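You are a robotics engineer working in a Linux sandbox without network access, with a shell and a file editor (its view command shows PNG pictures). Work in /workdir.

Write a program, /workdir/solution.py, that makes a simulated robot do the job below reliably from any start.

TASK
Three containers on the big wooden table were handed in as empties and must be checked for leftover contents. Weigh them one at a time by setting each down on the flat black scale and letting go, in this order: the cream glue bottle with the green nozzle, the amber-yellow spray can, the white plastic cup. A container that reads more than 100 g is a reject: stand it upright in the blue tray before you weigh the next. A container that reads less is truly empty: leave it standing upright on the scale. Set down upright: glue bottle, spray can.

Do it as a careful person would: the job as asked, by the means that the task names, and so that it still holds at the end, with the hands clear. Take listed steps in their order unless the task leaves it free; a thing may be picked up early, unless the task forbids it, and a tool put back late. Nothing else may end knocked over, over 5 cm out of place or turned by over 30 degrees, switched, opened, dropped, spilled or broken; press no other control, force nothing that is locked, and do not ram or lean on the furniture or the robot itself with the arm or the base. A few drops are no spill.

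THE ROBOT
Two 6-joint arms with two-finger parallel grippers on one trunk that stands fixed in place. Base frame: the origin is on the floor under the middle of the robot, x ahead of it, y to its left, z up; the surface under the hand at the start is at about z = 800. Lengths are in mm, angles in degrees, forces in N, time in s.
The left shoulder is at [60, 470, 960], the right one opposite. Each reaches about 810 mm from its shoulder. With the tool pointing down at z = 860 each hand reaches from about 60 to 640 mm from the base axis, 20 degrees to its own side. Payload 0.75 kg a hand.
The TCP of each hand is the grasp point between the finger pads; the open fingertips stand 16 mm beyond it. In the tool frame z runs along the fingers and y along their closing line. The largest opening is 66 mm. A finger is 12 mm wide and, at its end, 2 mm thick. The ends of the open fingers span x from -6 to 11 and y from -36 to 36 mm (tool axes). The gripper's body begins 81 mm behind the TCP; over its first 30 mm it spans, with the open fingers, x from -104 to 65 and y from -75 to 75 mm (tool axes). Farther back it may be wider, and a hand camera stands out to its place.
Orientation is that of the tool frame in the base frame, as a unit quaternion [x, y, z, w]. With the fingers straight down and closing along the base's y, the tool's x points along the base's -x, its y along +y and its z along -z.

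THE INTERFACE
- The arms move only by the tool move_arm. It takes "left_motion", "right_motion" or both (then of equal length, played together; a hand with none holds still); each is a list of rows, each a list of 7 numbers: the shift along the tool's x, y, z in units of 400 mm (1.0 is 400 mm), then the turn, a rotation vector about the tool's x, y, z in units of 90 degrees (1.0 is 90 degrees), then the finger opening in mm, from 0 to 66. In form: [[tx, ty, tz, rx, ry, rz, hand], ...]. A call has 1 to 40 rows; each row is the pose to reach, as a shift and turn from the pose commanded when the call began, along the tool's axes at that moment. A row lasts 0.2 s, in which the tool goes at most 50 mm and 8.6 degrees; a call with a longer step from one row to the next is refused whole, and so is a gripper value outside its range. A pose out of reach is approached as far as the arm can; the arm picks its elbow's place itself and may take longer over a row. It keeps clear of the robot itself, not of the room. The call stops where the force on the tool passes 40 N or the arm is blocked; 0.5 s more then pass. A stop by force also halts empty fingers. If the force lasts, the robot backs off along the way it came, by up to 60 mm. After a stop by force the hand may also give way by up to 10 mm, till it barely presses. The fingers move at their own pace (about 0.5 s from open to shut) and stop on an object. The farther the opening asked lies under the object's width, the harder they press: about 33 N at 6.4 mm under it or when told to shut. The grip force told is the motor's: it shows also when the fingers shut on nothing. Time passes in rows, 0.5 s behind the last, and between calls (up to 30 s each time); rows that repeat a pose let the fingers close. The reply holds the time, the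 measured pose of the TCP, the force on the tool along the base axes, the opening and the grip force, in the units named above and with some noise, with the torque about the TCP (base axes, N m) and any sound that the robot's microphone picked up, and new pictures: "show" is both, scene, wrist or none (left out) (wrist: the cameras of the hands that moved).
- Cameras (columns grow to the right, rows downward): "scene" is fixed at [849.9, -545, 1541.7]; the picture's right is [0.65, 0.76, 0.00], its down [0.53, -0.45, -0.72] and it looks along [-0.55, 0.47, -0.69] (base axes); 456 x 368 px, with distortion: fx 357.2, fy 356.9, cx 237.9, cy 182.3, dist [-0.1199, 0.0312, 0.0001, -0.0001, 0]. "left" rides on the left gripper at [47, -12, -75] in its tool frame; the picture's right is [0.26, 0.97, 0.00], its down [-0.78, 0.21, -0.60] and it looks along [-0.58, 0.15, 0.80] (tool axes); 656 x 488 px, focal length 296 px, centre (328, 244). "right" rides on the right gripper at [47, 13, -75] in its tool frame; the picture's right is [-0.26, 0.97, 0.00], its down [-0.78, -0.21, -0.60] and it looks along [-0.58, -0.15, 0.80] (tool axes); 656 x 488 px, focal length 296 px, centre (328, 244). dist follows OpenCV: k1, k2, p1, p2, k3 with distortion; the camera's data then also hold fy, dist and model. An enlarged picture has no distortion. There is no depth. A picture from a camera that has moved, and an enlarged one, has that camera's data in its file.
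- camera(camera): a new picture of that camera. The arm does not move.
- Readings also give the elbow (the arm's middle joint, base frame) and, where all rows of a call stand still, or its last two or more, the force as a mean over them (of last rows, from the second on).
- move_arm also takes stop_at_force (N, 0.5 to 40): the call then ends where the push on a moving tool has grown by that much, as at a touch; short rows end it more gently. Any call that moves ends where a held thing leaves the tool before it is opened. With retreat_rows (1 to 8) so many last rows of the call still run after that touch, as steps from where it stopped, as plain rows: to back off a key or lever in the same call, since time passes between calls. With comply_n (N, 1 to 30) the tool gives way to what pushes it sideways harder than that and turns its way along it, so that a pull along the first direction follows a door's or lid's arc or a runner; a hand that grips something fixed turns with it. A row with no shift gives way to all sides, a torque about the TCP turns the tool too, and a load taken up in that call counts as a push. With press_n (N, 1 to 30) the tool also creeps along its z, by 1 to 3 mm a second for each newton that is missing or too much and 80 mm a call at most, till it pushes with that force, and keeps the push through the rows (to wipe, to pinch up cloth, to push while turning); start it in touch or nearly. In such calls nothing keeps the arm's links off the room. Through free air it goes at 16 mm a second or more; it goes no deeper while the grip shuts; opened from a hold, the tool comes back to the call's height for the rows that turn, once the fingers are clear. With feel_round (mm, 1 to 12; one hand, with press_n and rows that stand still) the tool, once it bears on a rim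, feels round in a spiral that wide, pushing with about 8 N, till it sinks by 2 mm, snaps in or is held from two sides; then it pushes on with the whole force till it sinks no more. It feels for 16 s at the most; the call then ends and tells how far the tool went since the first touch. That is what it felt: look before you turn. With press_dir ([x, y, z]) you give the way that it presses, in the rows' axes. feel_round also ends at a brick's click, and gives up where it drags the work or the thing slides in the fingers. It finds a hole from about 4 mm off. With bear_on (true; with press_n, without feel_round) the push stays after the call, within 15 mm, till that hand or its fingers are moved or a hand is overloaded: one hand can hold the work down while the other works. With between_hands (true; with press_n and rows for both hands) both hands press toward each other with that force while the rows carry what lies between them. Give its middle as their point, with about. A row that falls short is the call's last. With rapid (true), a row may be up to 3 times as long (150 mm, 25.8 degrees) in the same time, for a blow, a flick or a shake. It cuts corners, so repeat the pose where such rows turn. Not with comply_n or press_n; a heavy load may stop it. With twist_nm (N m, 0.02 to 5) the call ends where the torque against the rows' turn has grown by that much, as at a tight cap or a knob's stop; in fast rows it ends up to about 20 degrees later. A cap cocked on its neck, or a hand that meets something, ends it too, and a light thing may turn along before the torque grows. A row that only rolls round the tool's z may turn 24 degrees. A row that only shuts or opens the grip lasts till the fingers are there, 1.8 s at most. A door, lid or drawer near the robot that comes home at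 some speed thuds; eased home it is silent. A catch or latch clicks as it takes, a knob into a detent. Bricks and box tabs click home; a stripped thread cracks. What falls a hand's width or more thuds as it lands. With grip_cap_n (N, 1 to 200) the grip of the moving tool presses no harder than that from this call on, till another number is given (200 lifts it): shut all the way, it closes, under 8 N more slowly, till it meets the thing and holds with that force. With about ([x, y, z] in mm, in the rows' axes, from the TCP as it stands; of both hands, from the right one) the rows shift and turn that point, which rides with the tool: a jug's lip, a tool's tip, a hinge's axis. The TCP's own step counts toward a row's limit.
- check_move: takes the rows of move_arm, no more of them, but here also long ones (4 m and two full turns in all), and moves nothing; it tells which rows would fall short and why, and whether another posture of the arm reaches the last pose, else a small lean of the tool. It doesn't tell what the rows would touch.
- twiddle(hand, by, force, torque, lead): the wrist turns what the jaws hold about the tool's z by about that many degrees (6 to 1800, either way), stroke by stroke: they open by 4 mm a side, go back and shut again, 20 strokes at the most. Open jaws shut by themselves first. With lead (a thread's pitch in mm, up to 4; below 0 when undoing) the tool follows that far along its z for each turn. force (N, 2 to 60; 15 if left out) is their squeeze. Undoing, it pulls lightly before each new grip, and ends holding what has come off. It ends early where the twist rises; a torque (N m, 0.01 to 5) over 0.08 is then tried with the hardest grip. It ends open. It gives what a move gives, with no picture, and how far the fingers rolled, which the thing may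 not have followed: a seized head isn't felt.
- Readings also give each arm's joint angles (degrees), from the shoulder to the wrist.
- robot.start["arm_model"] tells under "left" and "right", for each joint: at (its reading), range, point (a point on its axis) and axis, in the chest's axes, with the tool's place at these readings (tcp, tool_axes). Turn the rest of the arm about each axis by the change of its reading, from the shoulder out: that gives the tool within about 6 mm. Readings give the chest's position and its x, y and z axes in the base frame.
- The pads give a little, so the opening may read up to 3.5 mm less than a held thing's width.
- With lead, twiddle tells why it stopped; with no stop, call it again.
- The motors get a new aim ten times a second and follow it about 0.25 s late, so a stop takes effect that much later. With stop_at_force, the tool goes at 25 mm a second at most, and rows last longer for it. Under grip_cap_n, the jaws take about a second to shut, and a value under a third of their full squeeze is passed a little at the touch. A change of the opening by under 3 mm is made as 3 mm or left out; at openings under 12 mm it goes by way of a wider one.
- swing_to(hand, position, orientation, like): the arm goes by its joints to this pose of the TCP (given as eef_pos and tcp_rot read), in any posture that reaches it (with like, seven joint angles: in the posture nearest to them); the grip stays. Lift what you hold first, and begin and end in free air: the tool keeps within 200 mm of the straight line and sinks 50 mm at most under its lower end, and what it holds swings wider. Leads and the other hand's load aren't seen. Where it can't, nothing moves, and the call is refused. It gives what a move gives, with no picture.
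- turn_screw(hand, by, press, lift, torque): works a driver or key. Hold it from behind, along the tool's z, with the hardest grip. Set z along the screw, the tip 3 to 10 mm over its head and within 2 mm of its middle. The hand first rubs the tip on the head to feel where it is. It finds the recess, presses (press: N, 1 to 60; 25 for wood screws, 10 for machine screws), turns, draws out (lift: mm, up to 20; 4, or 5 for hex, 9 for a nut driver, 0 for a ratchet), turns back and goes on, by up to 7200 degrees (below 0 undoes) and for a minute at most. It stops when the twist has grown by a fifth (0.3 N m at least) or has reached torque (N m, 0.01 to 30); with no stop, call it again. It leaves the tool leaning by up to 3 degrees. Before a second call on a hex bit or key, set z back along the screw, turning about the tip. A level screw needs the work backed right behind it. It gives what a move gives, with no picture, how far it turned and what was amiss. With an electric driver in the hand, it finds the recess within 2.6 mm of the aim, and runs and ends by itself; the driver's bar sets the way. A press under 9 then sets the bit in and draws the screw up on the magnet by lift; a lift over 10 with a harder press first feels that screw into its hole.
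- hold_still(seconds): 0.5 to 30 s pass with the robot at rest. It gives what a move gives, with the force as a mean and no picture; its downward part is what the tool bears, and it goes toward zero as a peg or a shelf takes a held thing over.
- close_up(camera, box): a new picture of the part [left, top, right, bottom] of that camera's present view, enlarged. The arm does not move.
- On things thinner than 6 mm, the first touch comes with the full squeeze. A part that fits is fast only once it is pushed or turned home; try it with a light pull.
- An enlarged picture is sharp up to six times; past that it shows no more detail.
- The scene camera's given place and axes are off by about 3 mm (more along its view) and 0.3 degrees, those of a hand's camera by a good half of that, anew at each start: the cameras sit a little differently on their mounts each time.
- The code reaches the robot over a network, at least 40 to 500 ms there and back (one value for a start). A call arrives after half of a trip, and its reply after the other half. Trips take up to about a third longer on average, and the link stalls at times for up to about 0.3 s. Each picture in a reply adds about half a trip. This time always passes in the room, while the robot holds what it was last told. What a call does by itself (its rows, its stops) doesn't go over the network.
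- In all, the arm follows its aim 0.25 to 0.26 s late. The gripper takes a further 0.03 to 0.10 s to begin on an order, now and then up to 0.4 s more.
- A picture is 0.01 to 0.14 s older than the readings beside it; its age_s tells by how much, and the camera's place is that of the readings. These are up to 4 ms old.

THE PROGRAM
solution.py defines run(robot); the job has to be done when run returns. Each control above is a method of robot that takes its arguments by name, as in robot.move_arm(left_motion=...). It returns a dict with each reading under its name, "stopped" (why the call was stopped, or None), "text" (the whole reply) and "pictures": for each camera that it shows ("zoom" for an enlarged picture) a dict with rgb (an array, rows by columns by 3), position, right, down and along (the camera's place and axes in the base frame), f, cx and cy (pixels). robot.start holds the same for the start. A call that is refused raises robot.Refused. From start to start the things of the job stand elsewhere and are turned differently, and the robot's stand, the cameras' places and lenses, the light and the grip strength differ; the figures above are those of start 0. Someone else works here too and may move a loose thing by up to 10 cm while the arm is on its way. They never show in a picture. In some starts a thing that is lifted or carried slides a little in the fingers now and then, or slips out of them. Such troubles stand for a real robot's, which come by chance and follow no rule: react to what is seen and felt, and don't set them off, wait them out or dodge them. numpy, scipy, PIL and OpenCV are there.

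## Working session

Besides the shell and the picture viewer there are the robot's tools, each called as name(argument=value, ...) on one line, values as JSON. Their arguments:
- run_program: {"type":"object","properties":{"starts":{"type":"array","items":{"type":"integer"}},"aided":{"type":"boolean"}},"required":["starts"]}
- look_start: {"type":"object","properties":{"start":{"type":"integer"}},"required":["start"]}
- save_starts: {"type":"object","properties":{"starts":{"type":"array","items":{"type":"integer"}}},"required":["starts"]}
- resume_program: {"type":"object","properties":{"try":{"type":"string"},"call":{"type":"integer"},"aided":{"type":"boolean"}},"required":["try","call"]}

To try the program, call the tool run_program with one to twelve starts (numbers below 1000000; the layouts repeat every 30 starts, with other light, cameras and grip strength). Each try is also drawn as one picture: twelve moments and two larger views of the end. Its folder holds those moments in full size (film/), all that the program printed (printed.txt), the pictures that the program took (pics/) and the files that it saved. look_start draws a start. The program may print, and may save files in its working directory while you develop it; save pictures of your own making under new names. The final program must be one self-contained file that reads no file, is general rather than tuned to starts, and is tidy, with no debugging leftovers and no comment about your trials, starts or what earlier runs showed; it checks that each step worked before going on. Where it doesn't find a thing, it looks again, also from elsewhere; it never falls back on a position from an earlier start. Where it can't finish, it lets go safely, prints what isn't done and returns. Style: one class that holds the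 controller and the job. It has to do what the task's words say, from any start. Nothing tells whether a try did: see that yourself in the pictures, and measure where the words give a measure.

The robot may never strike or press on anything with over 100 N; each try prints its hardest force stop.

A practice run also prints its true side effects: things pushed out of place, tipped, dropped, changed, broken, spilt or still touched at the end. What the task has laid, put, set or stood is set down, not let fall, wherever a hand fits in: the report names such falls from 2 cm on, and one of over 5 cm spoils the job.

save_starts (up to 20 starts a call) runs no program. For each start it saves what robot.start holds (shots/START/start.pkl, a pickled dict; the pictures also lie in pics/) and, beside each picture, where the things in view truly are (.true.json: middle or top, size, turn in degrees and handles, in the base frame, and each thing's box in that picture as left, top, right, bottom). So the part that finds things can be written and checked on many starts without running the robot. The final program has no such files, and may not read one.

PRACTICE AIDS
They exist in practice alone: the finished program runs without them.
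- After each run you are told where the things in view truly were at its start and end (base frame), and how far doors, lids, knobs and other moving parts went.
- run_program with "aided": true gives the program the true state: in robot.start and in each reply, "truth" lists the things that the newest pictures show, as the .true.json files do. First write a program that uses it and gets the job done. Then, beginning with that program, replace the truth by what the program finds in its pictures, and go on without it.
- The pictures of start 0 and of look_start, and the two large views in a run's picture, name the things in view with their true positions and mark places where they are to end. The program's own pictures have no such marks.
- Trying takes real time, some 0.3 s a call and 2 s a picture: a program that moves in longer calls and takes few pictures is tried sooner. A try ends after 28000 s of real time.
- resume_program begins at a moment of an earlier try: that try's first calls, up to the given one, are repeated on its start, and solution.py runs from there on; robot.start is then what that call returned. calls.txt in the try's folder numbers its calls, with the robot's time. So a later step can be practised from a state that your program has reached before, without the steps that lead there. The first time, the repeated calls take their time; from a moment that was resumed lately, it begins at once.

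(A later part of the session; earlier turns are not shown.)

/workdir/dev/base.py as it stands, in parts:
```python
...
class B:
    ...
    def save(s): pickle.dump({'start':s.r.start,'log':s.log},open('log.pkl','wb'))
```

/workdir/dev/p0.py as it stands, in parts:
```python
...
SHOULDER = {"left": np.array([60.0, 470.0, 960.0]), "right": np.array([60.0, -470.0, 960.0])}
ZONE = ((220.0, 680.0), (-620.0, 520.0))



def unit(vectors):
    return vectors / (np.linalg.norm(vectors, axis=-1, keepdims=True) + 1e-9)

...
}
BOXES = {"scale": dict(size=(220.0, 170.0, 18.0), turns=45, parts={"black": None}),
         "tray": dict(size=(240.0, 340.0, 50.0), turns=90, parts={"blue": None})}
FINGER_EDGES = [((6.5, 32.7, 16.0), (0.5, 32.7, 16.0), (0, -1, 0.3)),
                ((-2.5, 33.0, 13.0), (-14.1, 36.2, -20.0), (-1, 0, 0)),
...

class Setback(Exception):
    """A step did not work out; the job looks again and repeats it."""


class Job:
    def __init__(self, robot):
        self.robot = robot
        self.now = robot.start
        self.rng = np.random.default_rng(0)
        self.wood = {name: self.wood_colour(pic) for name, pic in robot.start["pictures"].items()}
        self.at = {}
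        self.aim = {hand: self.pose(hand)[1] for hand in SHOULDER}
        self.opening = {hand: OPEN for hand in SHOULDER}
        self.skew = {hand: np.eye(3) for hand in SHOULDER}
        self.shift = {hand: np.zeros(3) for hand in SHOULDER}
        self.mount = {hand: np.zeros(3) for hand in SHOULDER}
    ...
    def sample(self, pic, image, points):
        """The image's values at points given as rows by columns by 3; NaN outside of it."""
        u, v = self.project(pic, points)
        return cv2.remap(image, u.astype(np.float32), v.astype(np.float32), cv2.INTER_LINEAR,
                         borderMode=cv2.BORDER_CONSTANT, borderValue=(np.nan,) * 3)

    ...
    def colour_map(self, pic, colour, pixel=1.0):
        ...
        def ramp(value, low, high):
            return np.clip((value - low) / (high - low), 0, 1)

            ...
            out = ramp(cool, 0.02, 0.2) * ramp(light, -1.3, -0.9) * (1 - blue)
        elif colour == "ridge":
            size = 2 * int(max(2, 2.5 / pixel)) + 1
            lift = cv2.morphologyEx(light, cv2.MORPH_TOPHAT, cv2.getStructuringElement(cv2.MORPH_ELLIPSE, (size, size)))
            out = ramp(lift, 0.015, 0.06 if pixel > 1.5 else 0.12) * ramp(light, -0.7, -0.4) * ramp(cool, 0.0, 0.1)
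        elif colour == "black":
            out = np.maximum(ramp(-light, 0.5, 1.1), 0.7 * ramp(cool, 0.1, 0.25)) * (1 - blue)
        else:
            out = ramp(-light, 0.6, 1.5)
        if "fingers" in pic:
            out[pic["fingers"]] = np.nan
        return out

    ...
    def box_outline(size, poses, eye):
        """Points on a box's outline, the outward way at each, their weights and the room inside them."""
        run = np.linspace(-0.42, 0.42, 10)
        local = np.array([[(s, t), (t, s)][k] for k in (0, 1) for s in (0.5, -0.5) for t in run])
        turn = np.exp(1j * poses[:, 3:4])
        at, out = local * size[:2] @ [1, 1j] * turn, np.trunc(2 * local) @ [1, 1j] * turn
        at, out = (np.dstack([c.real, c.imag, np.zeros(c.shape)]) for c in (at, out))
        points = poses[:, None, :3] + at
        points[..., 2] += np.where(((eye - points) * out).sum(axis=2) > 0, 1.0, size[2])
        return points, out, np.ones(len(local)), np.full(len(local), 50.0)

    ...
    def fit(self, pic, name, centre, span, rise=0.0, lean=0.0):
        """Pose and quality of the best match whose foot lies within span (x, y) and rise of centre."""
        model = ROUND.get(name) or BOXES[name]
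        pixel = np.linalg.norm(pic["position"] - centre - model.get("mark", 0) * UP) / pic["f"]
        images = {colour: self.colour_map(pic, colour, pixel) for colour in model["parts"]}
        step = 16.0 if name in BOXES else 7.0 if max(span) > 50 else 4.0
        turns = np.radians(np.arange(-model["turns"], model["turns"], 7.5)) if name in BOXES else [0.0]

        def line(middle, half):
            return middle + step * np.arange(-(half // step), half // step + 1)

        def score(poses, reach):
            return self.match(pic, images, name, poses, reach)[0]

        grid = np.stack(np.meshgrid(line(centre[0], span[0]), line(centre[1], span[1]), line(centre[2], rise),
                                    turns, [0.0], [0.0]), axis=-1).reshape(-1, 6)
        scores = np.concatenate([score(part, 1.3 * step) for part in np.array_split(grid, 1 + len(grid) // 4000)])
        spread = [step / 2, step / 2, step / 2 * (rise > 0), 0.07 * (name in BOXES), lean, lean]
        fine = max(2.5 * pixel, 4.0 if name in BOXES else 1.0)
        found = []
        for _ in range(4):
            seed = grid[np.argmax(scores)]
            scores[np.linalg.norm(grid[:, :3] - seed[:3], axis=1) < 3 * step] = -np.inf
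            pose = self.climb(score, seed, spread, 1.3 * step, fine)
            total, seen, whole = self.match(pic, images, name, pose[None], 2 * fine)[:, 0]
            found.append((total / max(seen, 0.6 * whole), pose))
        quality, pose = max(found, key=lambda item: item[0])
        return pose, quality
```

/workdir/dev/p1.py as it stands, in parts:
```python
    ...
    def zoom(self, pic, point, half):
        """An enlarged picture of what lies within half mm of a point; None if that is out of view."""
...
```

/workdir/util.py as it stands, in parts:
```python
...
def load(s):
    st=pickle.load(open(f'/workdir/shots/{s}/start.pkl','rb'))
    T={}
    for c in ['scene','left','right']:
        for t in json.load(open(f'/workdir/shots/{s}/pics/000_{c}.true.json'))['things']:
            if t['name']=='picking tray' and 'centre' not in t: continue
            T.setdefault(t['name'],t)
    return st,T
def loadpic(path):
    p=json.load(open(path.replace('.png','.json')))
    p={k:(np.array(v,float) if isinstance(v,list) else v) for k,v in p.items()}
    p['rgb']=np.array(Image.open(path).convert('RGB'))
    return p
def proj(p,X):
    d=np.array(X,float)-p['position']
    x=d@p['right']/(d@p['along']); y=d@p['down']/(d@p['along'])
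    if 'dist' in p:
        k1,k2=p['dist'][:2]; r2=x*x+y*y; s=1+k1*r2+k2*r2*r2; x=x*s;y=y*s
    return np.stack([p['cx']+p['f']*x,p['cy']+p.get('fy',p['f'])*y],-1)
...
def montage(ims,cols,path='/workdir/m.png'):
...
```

```bash
cd /workdir && cat runs/006_start0/printed.txt | cut -c1-170; python -c "
from util import *
import glob
ims=[np.array(Image.open(f).convert('RGB')) for f in sorted(glob.glob('runs/006_start0/pics/*zoom.png'))+sorted(glob.glob('runs/003_start26/pics/*zoom.png'))]
print([i.shape for i in ims])
montage([cv2.resize(i,None,fx=400/i.shape[1],fy=400/i.shape[1]) for i in ims],4)
"; cat runs/006_start0/pics/032_zoom.json; fc-list | head -20
```

```text
[]
8 sight [ -0.1  -3.3 139.9] [369.9 296.5 794.8] [ 0.  0. -0.] [-2.6 -1.3  2. ]
10 sight [ 6.  -1.3 79.1] [364.1 299.9 796. ] [-0.1  1.3  0. ] [-1.7 -0.9  1.6]
12 sight [-3.4  1.9 46. ] [366.6 297.9 797. ] [ 0.2  0.3 -0.6] [-2.1 -1.   2.6]
14 in [-6.7 -0.2 -2. ] [363.8 299.6 957.9] [-9.3  4.7 -0.1] 66.0 0.0 
17 grip [368.8 297.5 964.4] [-0.8  1.4  4.7] 26.8 33.0 
20 lifted [ 368.7  297.7 1005.3] [  2.9  -1.3 -13.1] 26.4 32.6 
26 carried [ 477.    16.7 1016. ] [-14.6  14.5  -7.7] 26.4 33.2 
29 above [477.1  18.  997.6] [ 2.2 -1.8  2.9] 26.4 32.6 
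31 down [ 2.  -0.4  1.1] [478.7  16.7 983.5] [-2.7  1.8 -1.3] 26.4 33.1 stopped in row 8 (left hand): the force on the tool changed by as much as was asked; the commanded
33 open [477.3  18.4 981.8] [-3.9  3.4 -1.8] 66.0 0.0 
42 sight [  3.8  10.4 138. ] [470.1  34.6 816.4] [ 0.  0. -0.] [ 2.5 -0.9 -3.4]
44 sight [ -3.7 -11.6  70.9] [476.3  21.7 818.2] [ 5.2  1.1 -1.1] [ 2.8 -1.3 -4.1]
46 sight [-4.  -2.  41.2] [474.7  21.6 823.2] [ 5.1 -0.  -2.8] [ 3.  -0.9 -4.3]
48 sight [-3.5  0.1 41.1] [475.1  22.7 823.2] [ 4.9 -0.5 -4.5] [ 2.3 -1.  -3.1]
50 in [0.9 2.  0.9] [476.6  21.4 991.4] [-13.1 -14.4  -3.9] 66.0 0.1 
53 grip [477.   22.6 992.6] [-7.  -7.1  0.8] 28.0 32.7 
57 lifted [ 479.8   23.5 1039. ] [ 8.3  9.1 -8.6] 28.0 33.6 
63 carried [ 367.1 -364.9 1055.8] [12.3  4.7 -1.5] 28.0 33.3 
67 above [ 369.2 -362.8  993.5] [-0.8  1.5  1.4] 27.8 33.0 
69 down [ 0.1  0.4 -1.3] [ 368.7 -363.   977.3] [ 0.6  1.  -3.6] 27.8 32.7 stopped in row 8 (right hand): the force on the tool changed by as much as was asked; the comma
71 open [ 368.6 -363.2  977.4] [-2.5  1.3 -1.5] 66.0 0.0 
79 sight [  8.9  -4.4 161.1] [408.1 191.2 798.5] [ 2.1  2.8 -2.4] [-2.1 -1.2  2.5]
81 sight [  2.    0.4 111.5] [405.5 194.4 799.5] [ 1.8  3.7 -2.7] [-1.9 -1.   3.2]
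83 sight [-5.6  1.1 71.8] [406.4 192.6 800.8] [ 2.1  2.9 -2.3] [-1.6 -1.2  2.5]
85 sight [-2.  -0.9 38.7] [406.  192.3 802.1] [ 2.4  2.5 -2. ] [-1.4 -1.5  3.3]
86 sight [-1.6 -1.4 38.5] [406.  192.3 802.3] [ 2.4  2.3 -2. ] [-1.4 -1.3  3.3]
88 sight [-1.4  0.1 38.6] [406.3 192.5 802.2] [ 2.3  2.2 -2. ] [-1.4 -1.1  3.3]
91 in [0.1 0.5 1.5] [405.2 192.7 921.3] [-7.7  5.8  2.4] 66.0 0.1 
93 grip [405.7 191.1 921.4] [-4.7  3.7  0.8] 64.0 33.3 
96 lifted [405.8 191.6 962.2] [  2.5   0.4 -12.7] 64.0 33.0 
100 carried [462.8  21.  977.4] [-10.8  14.4  -6.1] 64.0 33.0 
102 above [463.4  19.4 955.5] [ 1.4 -4.3  2. ] 64.0 33.0 
105 down [ 1.7 -2.2  2.4] [463.7  18.9 941.8] [-1.8  1.4 -2.3] 64.0 32.8 stopped in row 10 (left hand): the force on the tool changed by as much as was asked; the command
107 open [463.3  20.3 940.6] [ 0.2  0.3 -1. ] 66.0 0.0 
116 sight [  2.4  -2.2 172.5] [476.1  24.3 819.7] [ 3.1  2.2 -2.6] [ 1.6 -1.1 -4. ]
118 sight [ -3.6  -6.7 108.8] [480.1  14.6 821.8] [5.9 2.9 1.2] [ 2.7 -1.2 -3.8]
120 sight [-1.6 -0.7 64.2] [476.5  14.  826.8] [5.1 2.7 0.4] [ 2.5 -0.8 -3.9]
122 sight [ 0.   3.2 43.3] [476.7  16.  827.4] [ 4.6  2.3 -0.3] [ 2.3 -1.3 -3.5]
124 sight [ 0.1  1.2 42.2] [476.   16.5 827.2] [ 4.2  2.3 -0.6] [ 2.3 -0.9 -3.1]
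125 sight [ 0.3  0.8 41.8] [476.   16.5 827.2] [ 4.1  2.3 -0.6] [ 2.2 -1.  -3.2]
127 sight [ 1.6 -0.2 41.1] [475.1  15.7 826.9] [ 4.   2.5 -0.8] [ 2.3 -1.3 -3.1]
130 in [-1.1 -0.7  1.2] [473.6  14.9 945. ] [-11.8 -11.6   2.1] 66.0 0.1 
132 grip [474.1  16.  944.7] [-8.9 -7.7  1.8] 64.0 32.9 
135 lifted [474.   17.5 998.1] [  2.4   3.8 -12.5] 64.0 32.5 
139 carried [ 365.7 -196.  1014.8] [11.6  8.5 -4.8] 64.0 33.0 
143 above [ 366.8 -199.7  946.5] [ 0.5 -0.8  0.5] 64.0 33.4 
145 down [ 1.7  0.8 -4.7] [ 367.8 -198.6  926. ] [2.3 4.  0. ] 64.0 32.9 stopped in row 10 (right hand): the force on the tool changed by as much as was asked; the comman
148 open [ 366.1 -199.6  924.4] [-1.1  2.5 -1.8] 66.0 0.1 
155 sight [  6.6  -4.1 152. ] [294.5 -38.3 803.3] [ 1.8  0.9 -1.7] [-2.  -1.4  1.8]
158 sight [-0.4  0.6 97.1] [297.4 -38.5 800.9] [ 0.8  0.8 -2.9] [-1.2 -1.5  2.6]
160 sight [-6.2  2.4 52.3] [298.5 -38.7 799.7] [ 0.2  1.  -4. ] [-1.1 -1.5  2.3]
163 in [ 0.7 -1.4 -0.7] [338.5 -27.6 867.3] [-8.3 15.9  2.5] 66.0 0.1 
165 grip [338.7 -29.5 867.4] [-6.5 12.2  1. ] 4.0 33.4 
168 lifted [339.7 -30.9 910.4] [-0.2 -0.9 -7.3] 4.0 33.3 
171 carried [496.8  46.9 932.4] [-10.8   9.1  -0.7] 4.0 33.2 
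173 above [501.3  47.2 900.7] [-13.9  12.7   0.4] 4.0 33.1 
174 down [ 0.6  0.4 10.6] [501.9  46.9 896. ] [-11.3   9.8  -3.4] 4.0 33.1 stopped in row 5 (left hand): the force on the tool changed by as much as was asked; the comman
177 open [502.1  46.8 898.3] [-7.5  7.6 -2. ] 34.0 0.0 
[(373, 456, 3), (373, 456, 3), (373, 456, 3), (373, 456, 3), (373, 456, 3), (373, 456, 3), (373, 456, 3), (373, 456, 3)]
{"position": [849.9, -545.0, 1541.7], "right": [0.6531, 0.7573, 0.0], "down": [0.5251, -0.4529, -0.7205], "along": [-0.5456, 0.4705, -0.6935], "f": 2167.0, "cx": -19.4, "cy": 166.5, "age_s": 0.079}bash: fc-list: command not found
```

View /workdir/m.png

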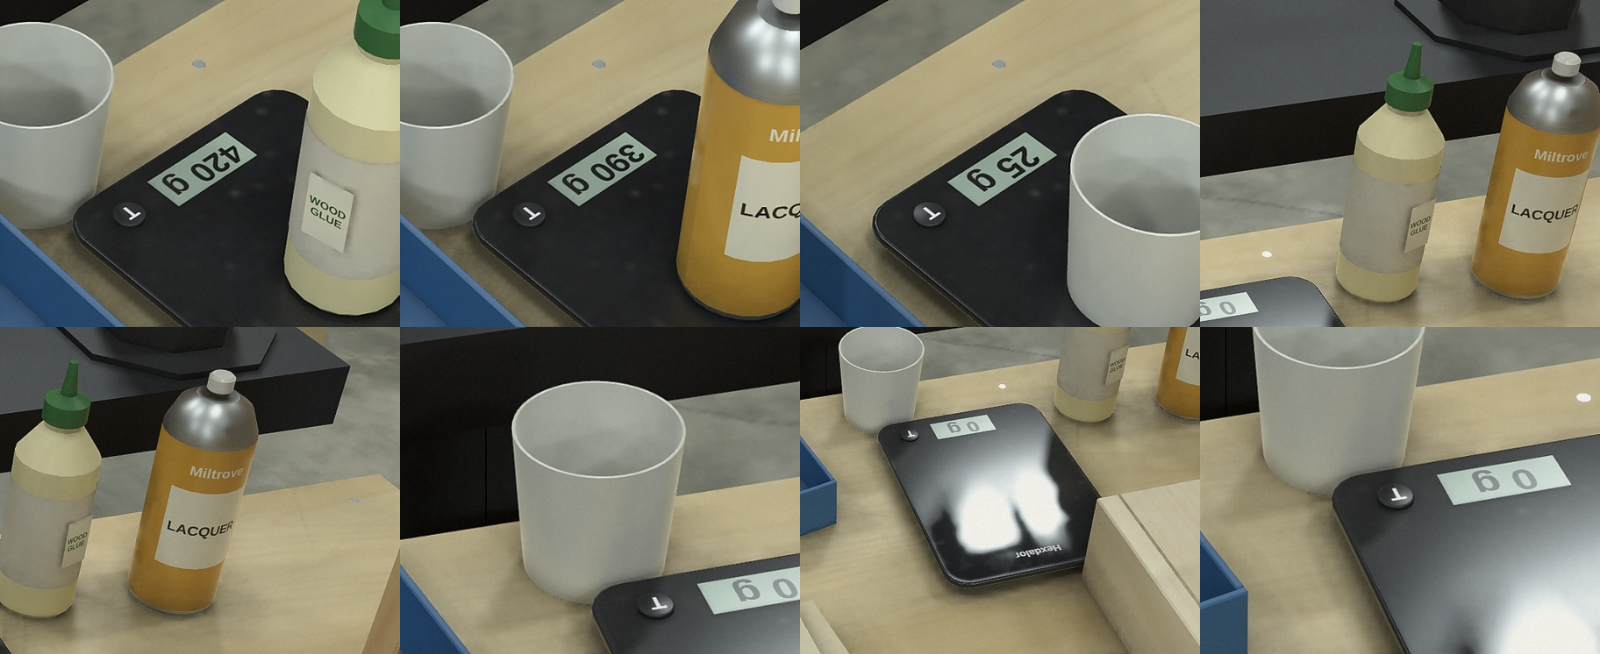

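```bash
cd /workdir && find / \( -iname "*.ttf" -o -iname "*.otf" -o -iname "*.pfb" -o -iname "*.woff*" \) 2>/dev/null | grep -v ^/proc | head -20; python -c "
import cv2,PIL; print(cv2.__version__,PIL.__version__); print(hasattr(cv2,'FontFace'))
from PIL import features; print(features.check('freetype2'))"; nproc; python - <<'E'
import sys; sys.path.insert(0,'/workdir')
from util import *
st,T=load(0)
for k,v in T.items(): print(k,{a:b for a,b in v.items() if a not in('name','box')})
E
```

```text
4.12.0 12.3.0
False
True
2
glue bottle {'centre': [359.0, 302.0, 902.0], 'size': [61.0, 61.0, 205.0], 'yaw': 25.0, 'tilt': 0, 'foot_top_z': [800.0, 1005.0]}
parts scale pan {'top': [468.0, 25.0, 818.0], 'size': [146.0, 140.0], 'yaw': -90.0}
lacquer spray can {'centre': [410.0, 196.0, 888.0], 'size': [64.0, 64.0, 176.0], 'yaw': -102.0, 'tilt': 0, 'foot_top_z': [800.0, 976.0], 'handles': [[410.0, 196.0, 890.0]]}
mixing cup {'centre': [298.0, -40.0, 840.0], 'size': [84.0, 82.0, 80.0], 'yaw': -90.0, 'tilt': 0, 'foot_top_z': [800.0, 880.0]}
lacquer spray can nozzle {'centre': [410.0, 196.0, 985.0], 'handles': [[410.0, 196.0, 992.0]], 'moves': 'slides', 'axis': [0.0, 0.0, -1.0], 'now': -0.0, 'shut_open': [0.0, 5.0]}
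parts scale tare button {'centre': [364.0, -30.0, 819.0], 'handles': [[364.0, -30.0, 821.0]], 'moves': 'slides', 'axis': [0.0, 0.0, -1.0], 'now': -0.0, 'shut_open': [0.0, 2.0]}
parts scale {'centre': [450.0, 25.0, 809.0], 'size': [170.0, 220.0, 18.0], 'yaw': -90.0, 'tilt': 0, 'foot_top_z': [800.0, 818.0]}
picking tray {'centre': [365.0, -271.0, 825.0], 'size': [340.0, 240.0, 50.0], 'yaw': 88.0, 'tilt': 0, 'foot_top_z': [800.0, 850.0]}
poplar keystone {'centre': [600.0, -200.0, 815.0], 'size': [90.0, 100.0, 31.0], 'yaw': -85.0, 'tilt': 0, 'foot_top_z': [800.0, 831.0]}
```

```bash
cd /workdir && cat > dev/d1.py <<'E'
import sys; sys.path.insert(0,'/workdir')
from util import *
import glob
ims=[]
for f in sorted(glob.glob('runs/006_start0/pics/*zoom.png')):
    p=loadpic(f)
    k=8
    y,x=np.meshgrid(25+np.arange(45,-45,-1/k),364+np.arange(22,-22,-1/k))
    uv=proj(p,np.dstack([x,y,np.full_like(x,818)]))-0.5
    im=cv2.remap(p['rgb'],uv[...,0].astype('f4'),uv[...,1].astype('f4'),cv2.INTER_CUBIC)
    g=im[...,1]
    m=(g>110).astype('u1')
    n,l,s,c=cv2.connectedComponentsWithStats(m)
    i=1+np.argmax(s[1:,4]); print('disp',s[i,:4]/k)
    x0,y0,w,h=s[i,:4]
    d=(g<100).astype('u1')
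    n,l,s,c=cv2.connectedComponentsWithStats(d)
    for t in s[1:]:
        if t[0]>x0 and t[0]+t[2]<x0+w and t[4]>200: print('  ',(t[0]-x0-w/2)/k,(t[0]+t[2]-x0-w/2)/k,(t[1]-y0-h/2)/k,(t[1]+t[3]-y0-h/2)/k)
    ims.append(im)
montage(ims,2)
E
python dev/d1.py
```

```text
disp [15.     2.25  60.25  24.375]
   -25.625 -14.625 -9.1875 4.8125
   -14.0 -4.125 -9.1875 4.9375
   -2.75 7.0 -9.1875 5.0625
   14.125 24.375 -5.8125 9.1875
disp [15.     2.375 60.25  24.25 ]
   -25.375 -15.375 -9.375 4.875
   -14.0 -4.125 -9.25 5.0
   -2.75 7.0 -9.25 5.0
   14.125 24.375 -5.875 9.125
disp [15.     2.375 60.375 24.375]
   -21.1875 -10.4375 -10.0625 5.1875
   -9.1875 1.6875 -9.8125 5.4375
   9.1875 20.1875 -6.4375 9.8125
```

View /workdir/m.png

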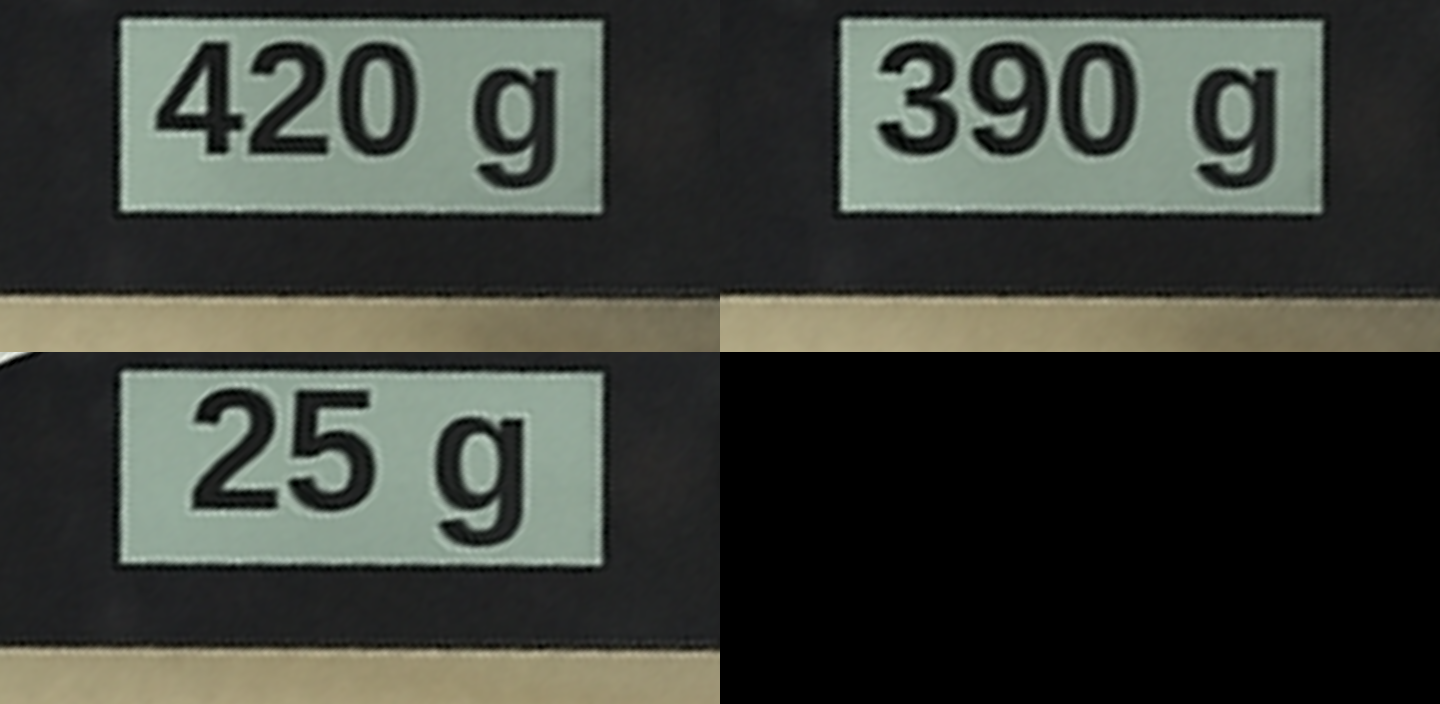

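```bash
cd /workdir && python - <<'E'
from util import *
L=np.array([60,470]);R=np.array([60,-470])
for s in range(30):
    st,T=load(s)
    g=lambda n:np.array(T[n]['centre'][:2]) if n in T else np.array([np.nan]*2)
    d=lambda n,S:np.linalg.norm(g(n)-S)
    print(s,'bot',g('glue bottle'),f"{d('glue bottle',L):.0f}",'can',g('lacquer spray can'),f"{d('lacquer spray can',L):.0f}",'cup',g('mixing cup'),f"{d('mixing cup',L):.0f}",'sc',g('parts scale'),'tray',g('picking tray'),f"{d('picking tray',R):.0f}",T['picking tray']['yaw'])
st,T=load(0)
for j in st['arm_model']['left']['joints'] if 'joints' in st['arm_model']['left'] else []: print(j)
print(st['arm_model']['left'].keys())
E
```

```text
0 bot [359. 302.] 343 can [410. 196.] 444 cup [298. -40.] 563 sc [450.  25.] tray [ 365. -271.] 364 88.0
1 bot [327. 249.] 347 can [444. 272.] 432 cup [248.  10.] 497 sc [400.  75.] tray [ 350. -250.] 364 -90.0
2 bot [338. 130.] 439 can [380. 243.] 392 cup [298. -90.] 608 sc [450. -25.] tray [ 354. -395.] 303 83.0
3 bot [382. 161.] 446 can [510. 175.] 538 cup [298. -90.] 608 sc [450. -25.] tray [ 376. -372.] 331 -88.0
4 bot [316. 259.] 332 can [496. 275.] 478 cup [298. -90.] 608 sc [450. -25.] tray [ 387. -465.] 327 -84.0
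5 bot [349. 363.] 308 can [503. 208.] 515 cup [298.  10.] 518 sc [450.  75.] tray [ 368. -277.] 363 -100.0
6 bot [368. 219.] 397 can [523. 310.] 490 cup [298.  10.] 518 sc [450.  75.] tray [ 345. -283.] 341 92.0
7 bot [447. 314.] 417 can [563. 293.] 533 cup [348.  10.] 543 sc [500.  75.] tray [ 424. -230.] 436 -95.0
8 bot [362. 210.] 399 can [501. 203.] 516 cup [298. -90.] 608 sc [450. -25.] tray [ 385. -408.] 331 -82.0
9 bot [365. 148.] 444 can [470. 244.] 468 cup [298. -90.] 608 sc [450. -25.] tray [ 370. -354.] 331 90.0
10 bot [431. 209.] 454 can [538. 255.] 524 cup [348. -40.] 586 sc [500.  25.] tray [ 409. -380.] 360 -101.0
11 bot [317. 190.] 380 can [466. 147.] 519 cup [298. -90.] 608 sc [450. -25.] tray [ 356. -377.] 310 -95.0
12 bot [382. 289.] 369 can [484. 187.] 510 cup [348. -40.] 586 sc [500.  25.] tray [ 430. -320.] 399 -85.0
13 bot [274. 168.] 370 can [436. 224.] 449 cup [248. -90.] 591 sc [400. -25.] tray [ 350. -350.] 314 -90.0
14 bot [358. 259.] 365 can [443. 383.] 393 cup [298.  10.] 518 sc [450.  75.] tray [ 386. -271.] 382 -99.0
15 bot [389. 288.] 376 can [496. 299.] 468 cup [298. -40.] 563 sc [450.  25.] tray [ 375. -312.] 352 -96.0
16 bot [392. 176.] 443 can [497. 238.] 495 cup [ 360. -139.] 679 sc [500.  25.] tray [ 417. -409.] 362 -100.0
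17 bot [366. 151.] 442 can [493. 213.] 504 cup [298. -90.] 608 sc [450. -25.] tray [ 371. -424.] 314 74.0
18 bot [401. 188.] 442 can [572. 289.] 543 cup [348. -40.] 586 sc [500.  25.] tray [ 450. -300.] 425 -90.0
19 bot [308. 231.] 344 can [451. 259.] 444 cup [248.  10.] 497 sc [400.  75.] tray [ 335. -240.] 359 85.0
20 bot [391. 280.] 382 can [494. 222.] 500 cup [298. -40.] 563 sc [450.  25.] tray [ 361. -325.] 334 84.0
21 bot [374. 243.] 387 can [518. 292.] 491 cup [348.  10.] 543 sc [500.  75.] tray [ 404. -259.] 404 -95.0
22 bot [374. 213.] 406 can [449. 305.] 423 cup [348. -40.] 586 sc [500.  25.] tray [ 448. -417.] 392 -94.0
23 bot [339. 173.] 407 can [507. 308.] 475 cup [298. -40.] 563 sc [450.  25.] tray [ 362. -298.] 348 85.0
24 bot [369. 291.] 357 can [544. 222.] 544 cup [348.  10.] 543 sc [500.  75.] tray [ 450. -250.] 448 -90.0
25 bot [422. 233.] 433 can [439. 334.] 403 cup [348. -40.] 586 sc [500.  25.] tray [ 409. -397.] 357 90.0
26 bot [392. 168.] 449 can [414. 275.] 404 cup [348. -40.] 586 sc [500.  25.] tray [ 414. -317.] 386 -78.0
27 bot [477. 202.] 496 can [534. 326.] 495 cup [348. -40.] 586 sc [500.  25.] tray [ 452. -325.] 418 -93.0
28 bot [436. 303.] 411 can [487. 180.] 516 cup [348. -40.] 586 sc [500.  25.] tray [ 450. -300.] 425 -90.0
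29 bot [338. 215.] 377 can [452. 282.] 435 cup [298. -90.] 608 sc [450. -25.] tray [ 395. -375.] 348 95.0
dict_keys(['at', 'range', 'point', 'axis', 'slides', 'tcp', 'tool_axes'])
```

```bash
cd /workdir && python - <<'E'
from util import *
st,T=load(0)
m=st['arm_model']['left']
for i in range(7): print(m['at'][i],m['range'][i],m['point'][i],np.round(m['axis'][i],2))
print(m['tcp'])
E
cat runs/006_start0/calls.txt | sed -n '120,140p' | cut -c1-160
```

```text
60.27 [-175.0, 175.0] [60.0, 470.0, -48.0] [ 0.  0. -1.]
15.07 [-104.0, 70.0] [60.0, 470.0, 0.0] [0.87 0.5  0.  ]
0.0 [0.0, 0.0] [60.0, 470.0, 0.0] [0. 0. 0.]
70.9 [2.0, 178.0] [127.2, 352.3, 274.2] [0.87 0.5  0.  ]
-0.03 [-175.0, 175.0] [226.2, 179.1, 288.2] [-0.49  0.87 -0.07]
94.76 [-105.0, 126.0] [275.6, 92.5, 295.2] [0.87 0.5  0.  ]
60.14 [-175.0, 175.0] [275.0, 93.7, 190.5] [ 0.01 -0.01  1.  ]
[274.5, 94.7, 95.5]
120 165.1 s move_arm
121 166.7 s move_arm
122 167.8 s move_arm
123 168.1 s camera
124 171.1 s move_arm
125 171.4 s camera
126 172.8 s move_arm
127 174.5 s move_arm
128 174.8 s camera
129 176.8 s move_arm
130 177.1 s camera
131 179.5 s move_arm
132 182.7 s move_arm
133 182.9 s camera
134 183.3 s close_up
```

```bash
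cd /workdir && cp dev/p0.py dev/p0_old.py && cp dev/p1.py dev/p1_old.py && python - <<'E'
import re
s=open('dev/p0.py').read()
s=s.replace('''ZONE = ((220.0, 680.0), (-620.0, 520.0))


''','''ZONE = ((220.0, 680.0), (-620.0, 520.0))
ORDER = ("bottle", "can", "cup")
LIMIT = 100
ATTEMPTS = 6

''')
s=s.replace('''BOXES = {"scale": dict(size=(220.0, 170.0, 18.0), turns=45, parts={"black": None}),
         "tray": dict(size=(240.0, 340.0, 50.0), turns=90, parts={"blue": None})}
''','''BOXES = {"scale": dict(size=(220.0, 170.0, 18.0), turns=45, step=16.0, parts=["black"]),
         "tray": dict(size=(240.0, 340.0, 50.0), turns=90, step=16.0, parts=["blue"]),
         "display": dict(size=(24.0, 60.0, 1.0), turns=45, step=4.0, parts=["lit"])}
PAN = dict(at=18.0, half=70.0)
DISPLAY_AT = -86.0

# The display's signs as pen strokes, in hundredths of the type size.
STROKES = {
    "0": (28, 64, 16, 59, 11, 44, 11, 25, 16, 10, 28, 5, 39, 10, 44, 25, 44, 44, 39, 59, 28, 64),
    "1": (11, 53, 30, 64, 30, 5, 11, 5, 48, 5),
    "2": (10, 51, 15, 60, 28, 64, 40, 60, 44, 49, 38, 38, 14, 17, 9, 5, 48, 5),
    "3": (10, 52, 16, 61, 28, 64, 40, 60, 43, 50, 38, 39, 25, 35, 39, 32, 45, 20, 40, 8, 28, 4, 15, 7, 9, 17),
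    "4": (39, 4, 39, 64, 35, 64, 7, 20, 51, 19),
    "5": (45, 63, 14, 63, 12, 34, 20, 38, 31, 40, 42, 35, 46, 22, 41, 9, 28, 4, 16, 7, 10, 16),
    "6": (44, 56, 38, 62, 29, 64, 17, 59, 11, 44, 11, 25, 16, 10, 29, 4, 41, 9, 45, 22, 41, 35, 30, 39, 12, 30),
    "7": (8, 63, 46, 63, 34, 42, 26, 22, 24, 4),
    "8": (28, 36, 16, 40, 12, 50, 17, 61, 28, 64, 39, 61, 44, 50, 39, 40, 15, 32, 10, 19, 16, 7, 28, 4, 40, 7, 45, 19,
          41, 32, 28, 36),
    "9": (11, 13, 17, 7, 26, 4, 38, 10, 44, 25, 44, 44, 39, 59, 26, 64, 14, 60, 10, 47, 14, 34, 25, 30, 43, 39),
    "g": (13, -9, 19, -14, 30, -16, 43, -12, 47, 2, 47, 48, 46, 35, 39, 46, 28, 48, 16, 43, 11, 27, 16, 11, 28, 6,
          39, 9, 46, 20)}
LEGIBLE = 0.8

''')
s=s.replace('''class Setback(Exception):
    """A step did not work out; the job looks again and repeats it."""


class Job:
''','''class Job:
    """Finds, carries and weighs the containers. A step that fails raises RuntimeError and is done anew."""

''')
s=s.replace('''        else:
            out = ramp(-light, 0.6, 1.5)
''','''        else:
            size = 2 * int(3.0 / pixel) + 1
            out = ramp(cv2.morphologyEx(light, cv2.MORPH_CLOSE, np.ones((size, size))), -1.5, 0.4)
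''')
s=s.replace("np.full(len(local), 50.0)","np.full(len(local), min(size[:2]) / 2)")
s=s.replace('''step = 16.0 if name in BOXES else 7.0 if max(span) > 50 else 4.0''','''step = model.get("step", 7.0 if max(span) > 50 else 4.0)''')
s=s.replace("fine = max(2.5 * pixel, 4.0 if name in BOXES else 1.0)","fine = max(2.5 * pixel, model.get(\"step\", 4.0) / 4)")
open('dev/p0.py','w').write(s)
s=open('dev/p1.py').read().replace('Setback','RuntimeError')
open('dev/p1.py','w').write(s)
E
cat > dev/p2.py <<'E'

    # ------------------------------------------------------------------ weighing

    def on_scale(self, ahead):
        """The point on the scale's top that lies this far beyond its middle."""
        x, y, z, turn = self.at["scale"]
        return np.array([x + ahead * np.cos(turn), y + ahead * np.sin(turn), z + BOXES["scale"]["size"][2]])

    @staticmethod
    def lettering(digits):
        """The dark strokes of the display for this number, at three pixels a millimetre."""
        lefts = np.append(55.6 * np.arange(len(digits)), 55.6 * len(digits) + 27.8)
        width = lefts[-1] + 61.1
        size = 3 * min(0.22, 51.7 / width)
        image = np.zeros((60, 162), np.uint8)
        for left, sign in zip(lefts - width / 2, digits + "g"):
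            line = (np.reshape(STROKES[sign], (-1, 2)) * [1, -1] + [left, 24]) * size + [80.5, 29.5]
            cv2.polylines(image, [np.int32(16 * line)], False, 255, round(11 * size), cv2.LINE_AA, 4)
        return cv2.GaussianBlur(image.astype(np.float32), (0, 0), 1.5)

    def decipher(self, pic, pose):
        """The number on the display that lies at this pose, and how well its lettering matches."""
        across, up = np.meshgrid(np.arange(88.5, -89, -1) / 3, np.arange(35.5, -36, -1) / 3)
        flat = (up + 1j * across) * np.exp(1j * pose[3])
        points = pose[:3] + np.dstack([flat.real, flat.imag, np.ones(flat.shape)])
        grey = np.nan_to_num(self.sample(pic, pic["rgb"].astype(np.float32).mean(axis=2), points))
        grey = cv2.GaussianBlur(grey, (0, 0), 1.0) + 1
        ink = 1 - grey / cv2.morphologyEx(grey, cv2.MORPH_CLOSE, np.ones((17, 17)))

        def likeness(digits):
            return cv2.matchTemplate(ink, self.lettering(digits), cv2.TM_CCOEFF_NORMED).max()

        guesses = []
        for count in (1, 2, 3, 4):
            digits = "8" * count
            for k in 2 * list(range(count)):
                digits = max((digits[:k] + digit + digits[k + 1:] for digit in "0123456789"), key=likeness)
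            guesses.append(digits)
        best = max(guesses, key=likeness)
        return int(best), likeness(best)
E
cat dev/p0.py dev/p1.py dev/p2.py > /workdir/dev/lib.py
cat > dev/d2.py <<'E'
import sys; sys.path.insert(0,'/workdir'); sys.path.insert(0,'/workdir/dev')
from util import *
import glob,time,lib
class R: pass
ims=[]
for run,s in (('006_start0',0),('003_start26',26)):
  st,T=load(s); r=R(); r.start=st; J=lib.Job(r)
  sc=np.array(T['parts scale']['centre']); J.at['scale']=np.array([sc[0]+8,sc[1]-9,800,0.05])
  for f in sorted(glob.glob(f'runs/{run}/pics/*zoom.png')):
    p=loadpic(f); p['camera']='scene'
    t=time.time()
    pose,q=J.fit(p,'display',J.on_scale(-86),(35,35))
    print(f[-12:],pose.round(2),round(q,2),J.decipher(p,pose),round(time.time()-t,1))
montage([np.uint8(lib.Job.lettering(d)) for d in ('420','390','25','0','178','166','1000','100')],4)
im=Image.open('m.png'); im.resize((im.width*2,im.height*2)).save('m.png')
E
python dev/d2.py
```

```text
032_zoom.png [ 3.7226e+02  2.4080e+01  8.1800e+02 -1.0000e-02  0.0000e+00  0.0000e+00] 0.67 (420, np.float32(0.93049186)) 0.3
099_zoom.png [ 3.7228e+02  2.4090e+01  8.1800e+02 -1.0000e-02  0.0000e+00  0.0000e+00] 0.68 (390, np.float32(0.9334727)) 0.3
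160_zoom.png [ 3.7227e+02  2.4060e+01  8.1800e+02 -1.0000e-02  0.0000e+00  0.0000e+00] 0.68 (25, np.float32(0.9396891)) 0.3
001_zoom.png [4.1808e+02 2.0820e+01 8.1800e+02 1.0000e-02 0.0000e+00 0.0000e+00] 0.33 (0, np.float32(0.7256841)) 0.3
002_zoom.png [ 3.8989e+02 -2.0450e+01  8.1800e+02 -7.4000e-01  0.0000e+00  0.0000e+00] 0.0 (0, np.float32(0.0)) 0.3
003_zoom.png [417.8   21.11 818.    -0.     0.     0.  ] 0.33 (0, np.float32(0.9453923)) 0.3
004_zoom.png [ 4.1797e+02  2.1050e+01  8.1800e+02 -1.0000e-02  0.0000e+00  0.0000e+00] 0.38 (0, np.float32(0.9566597)) 0.3
005_zoom.png [417.86  20.92 818.     0.     0.     0.  ] 0.33 (0, np.float32(0.9494033)) 0.3
```

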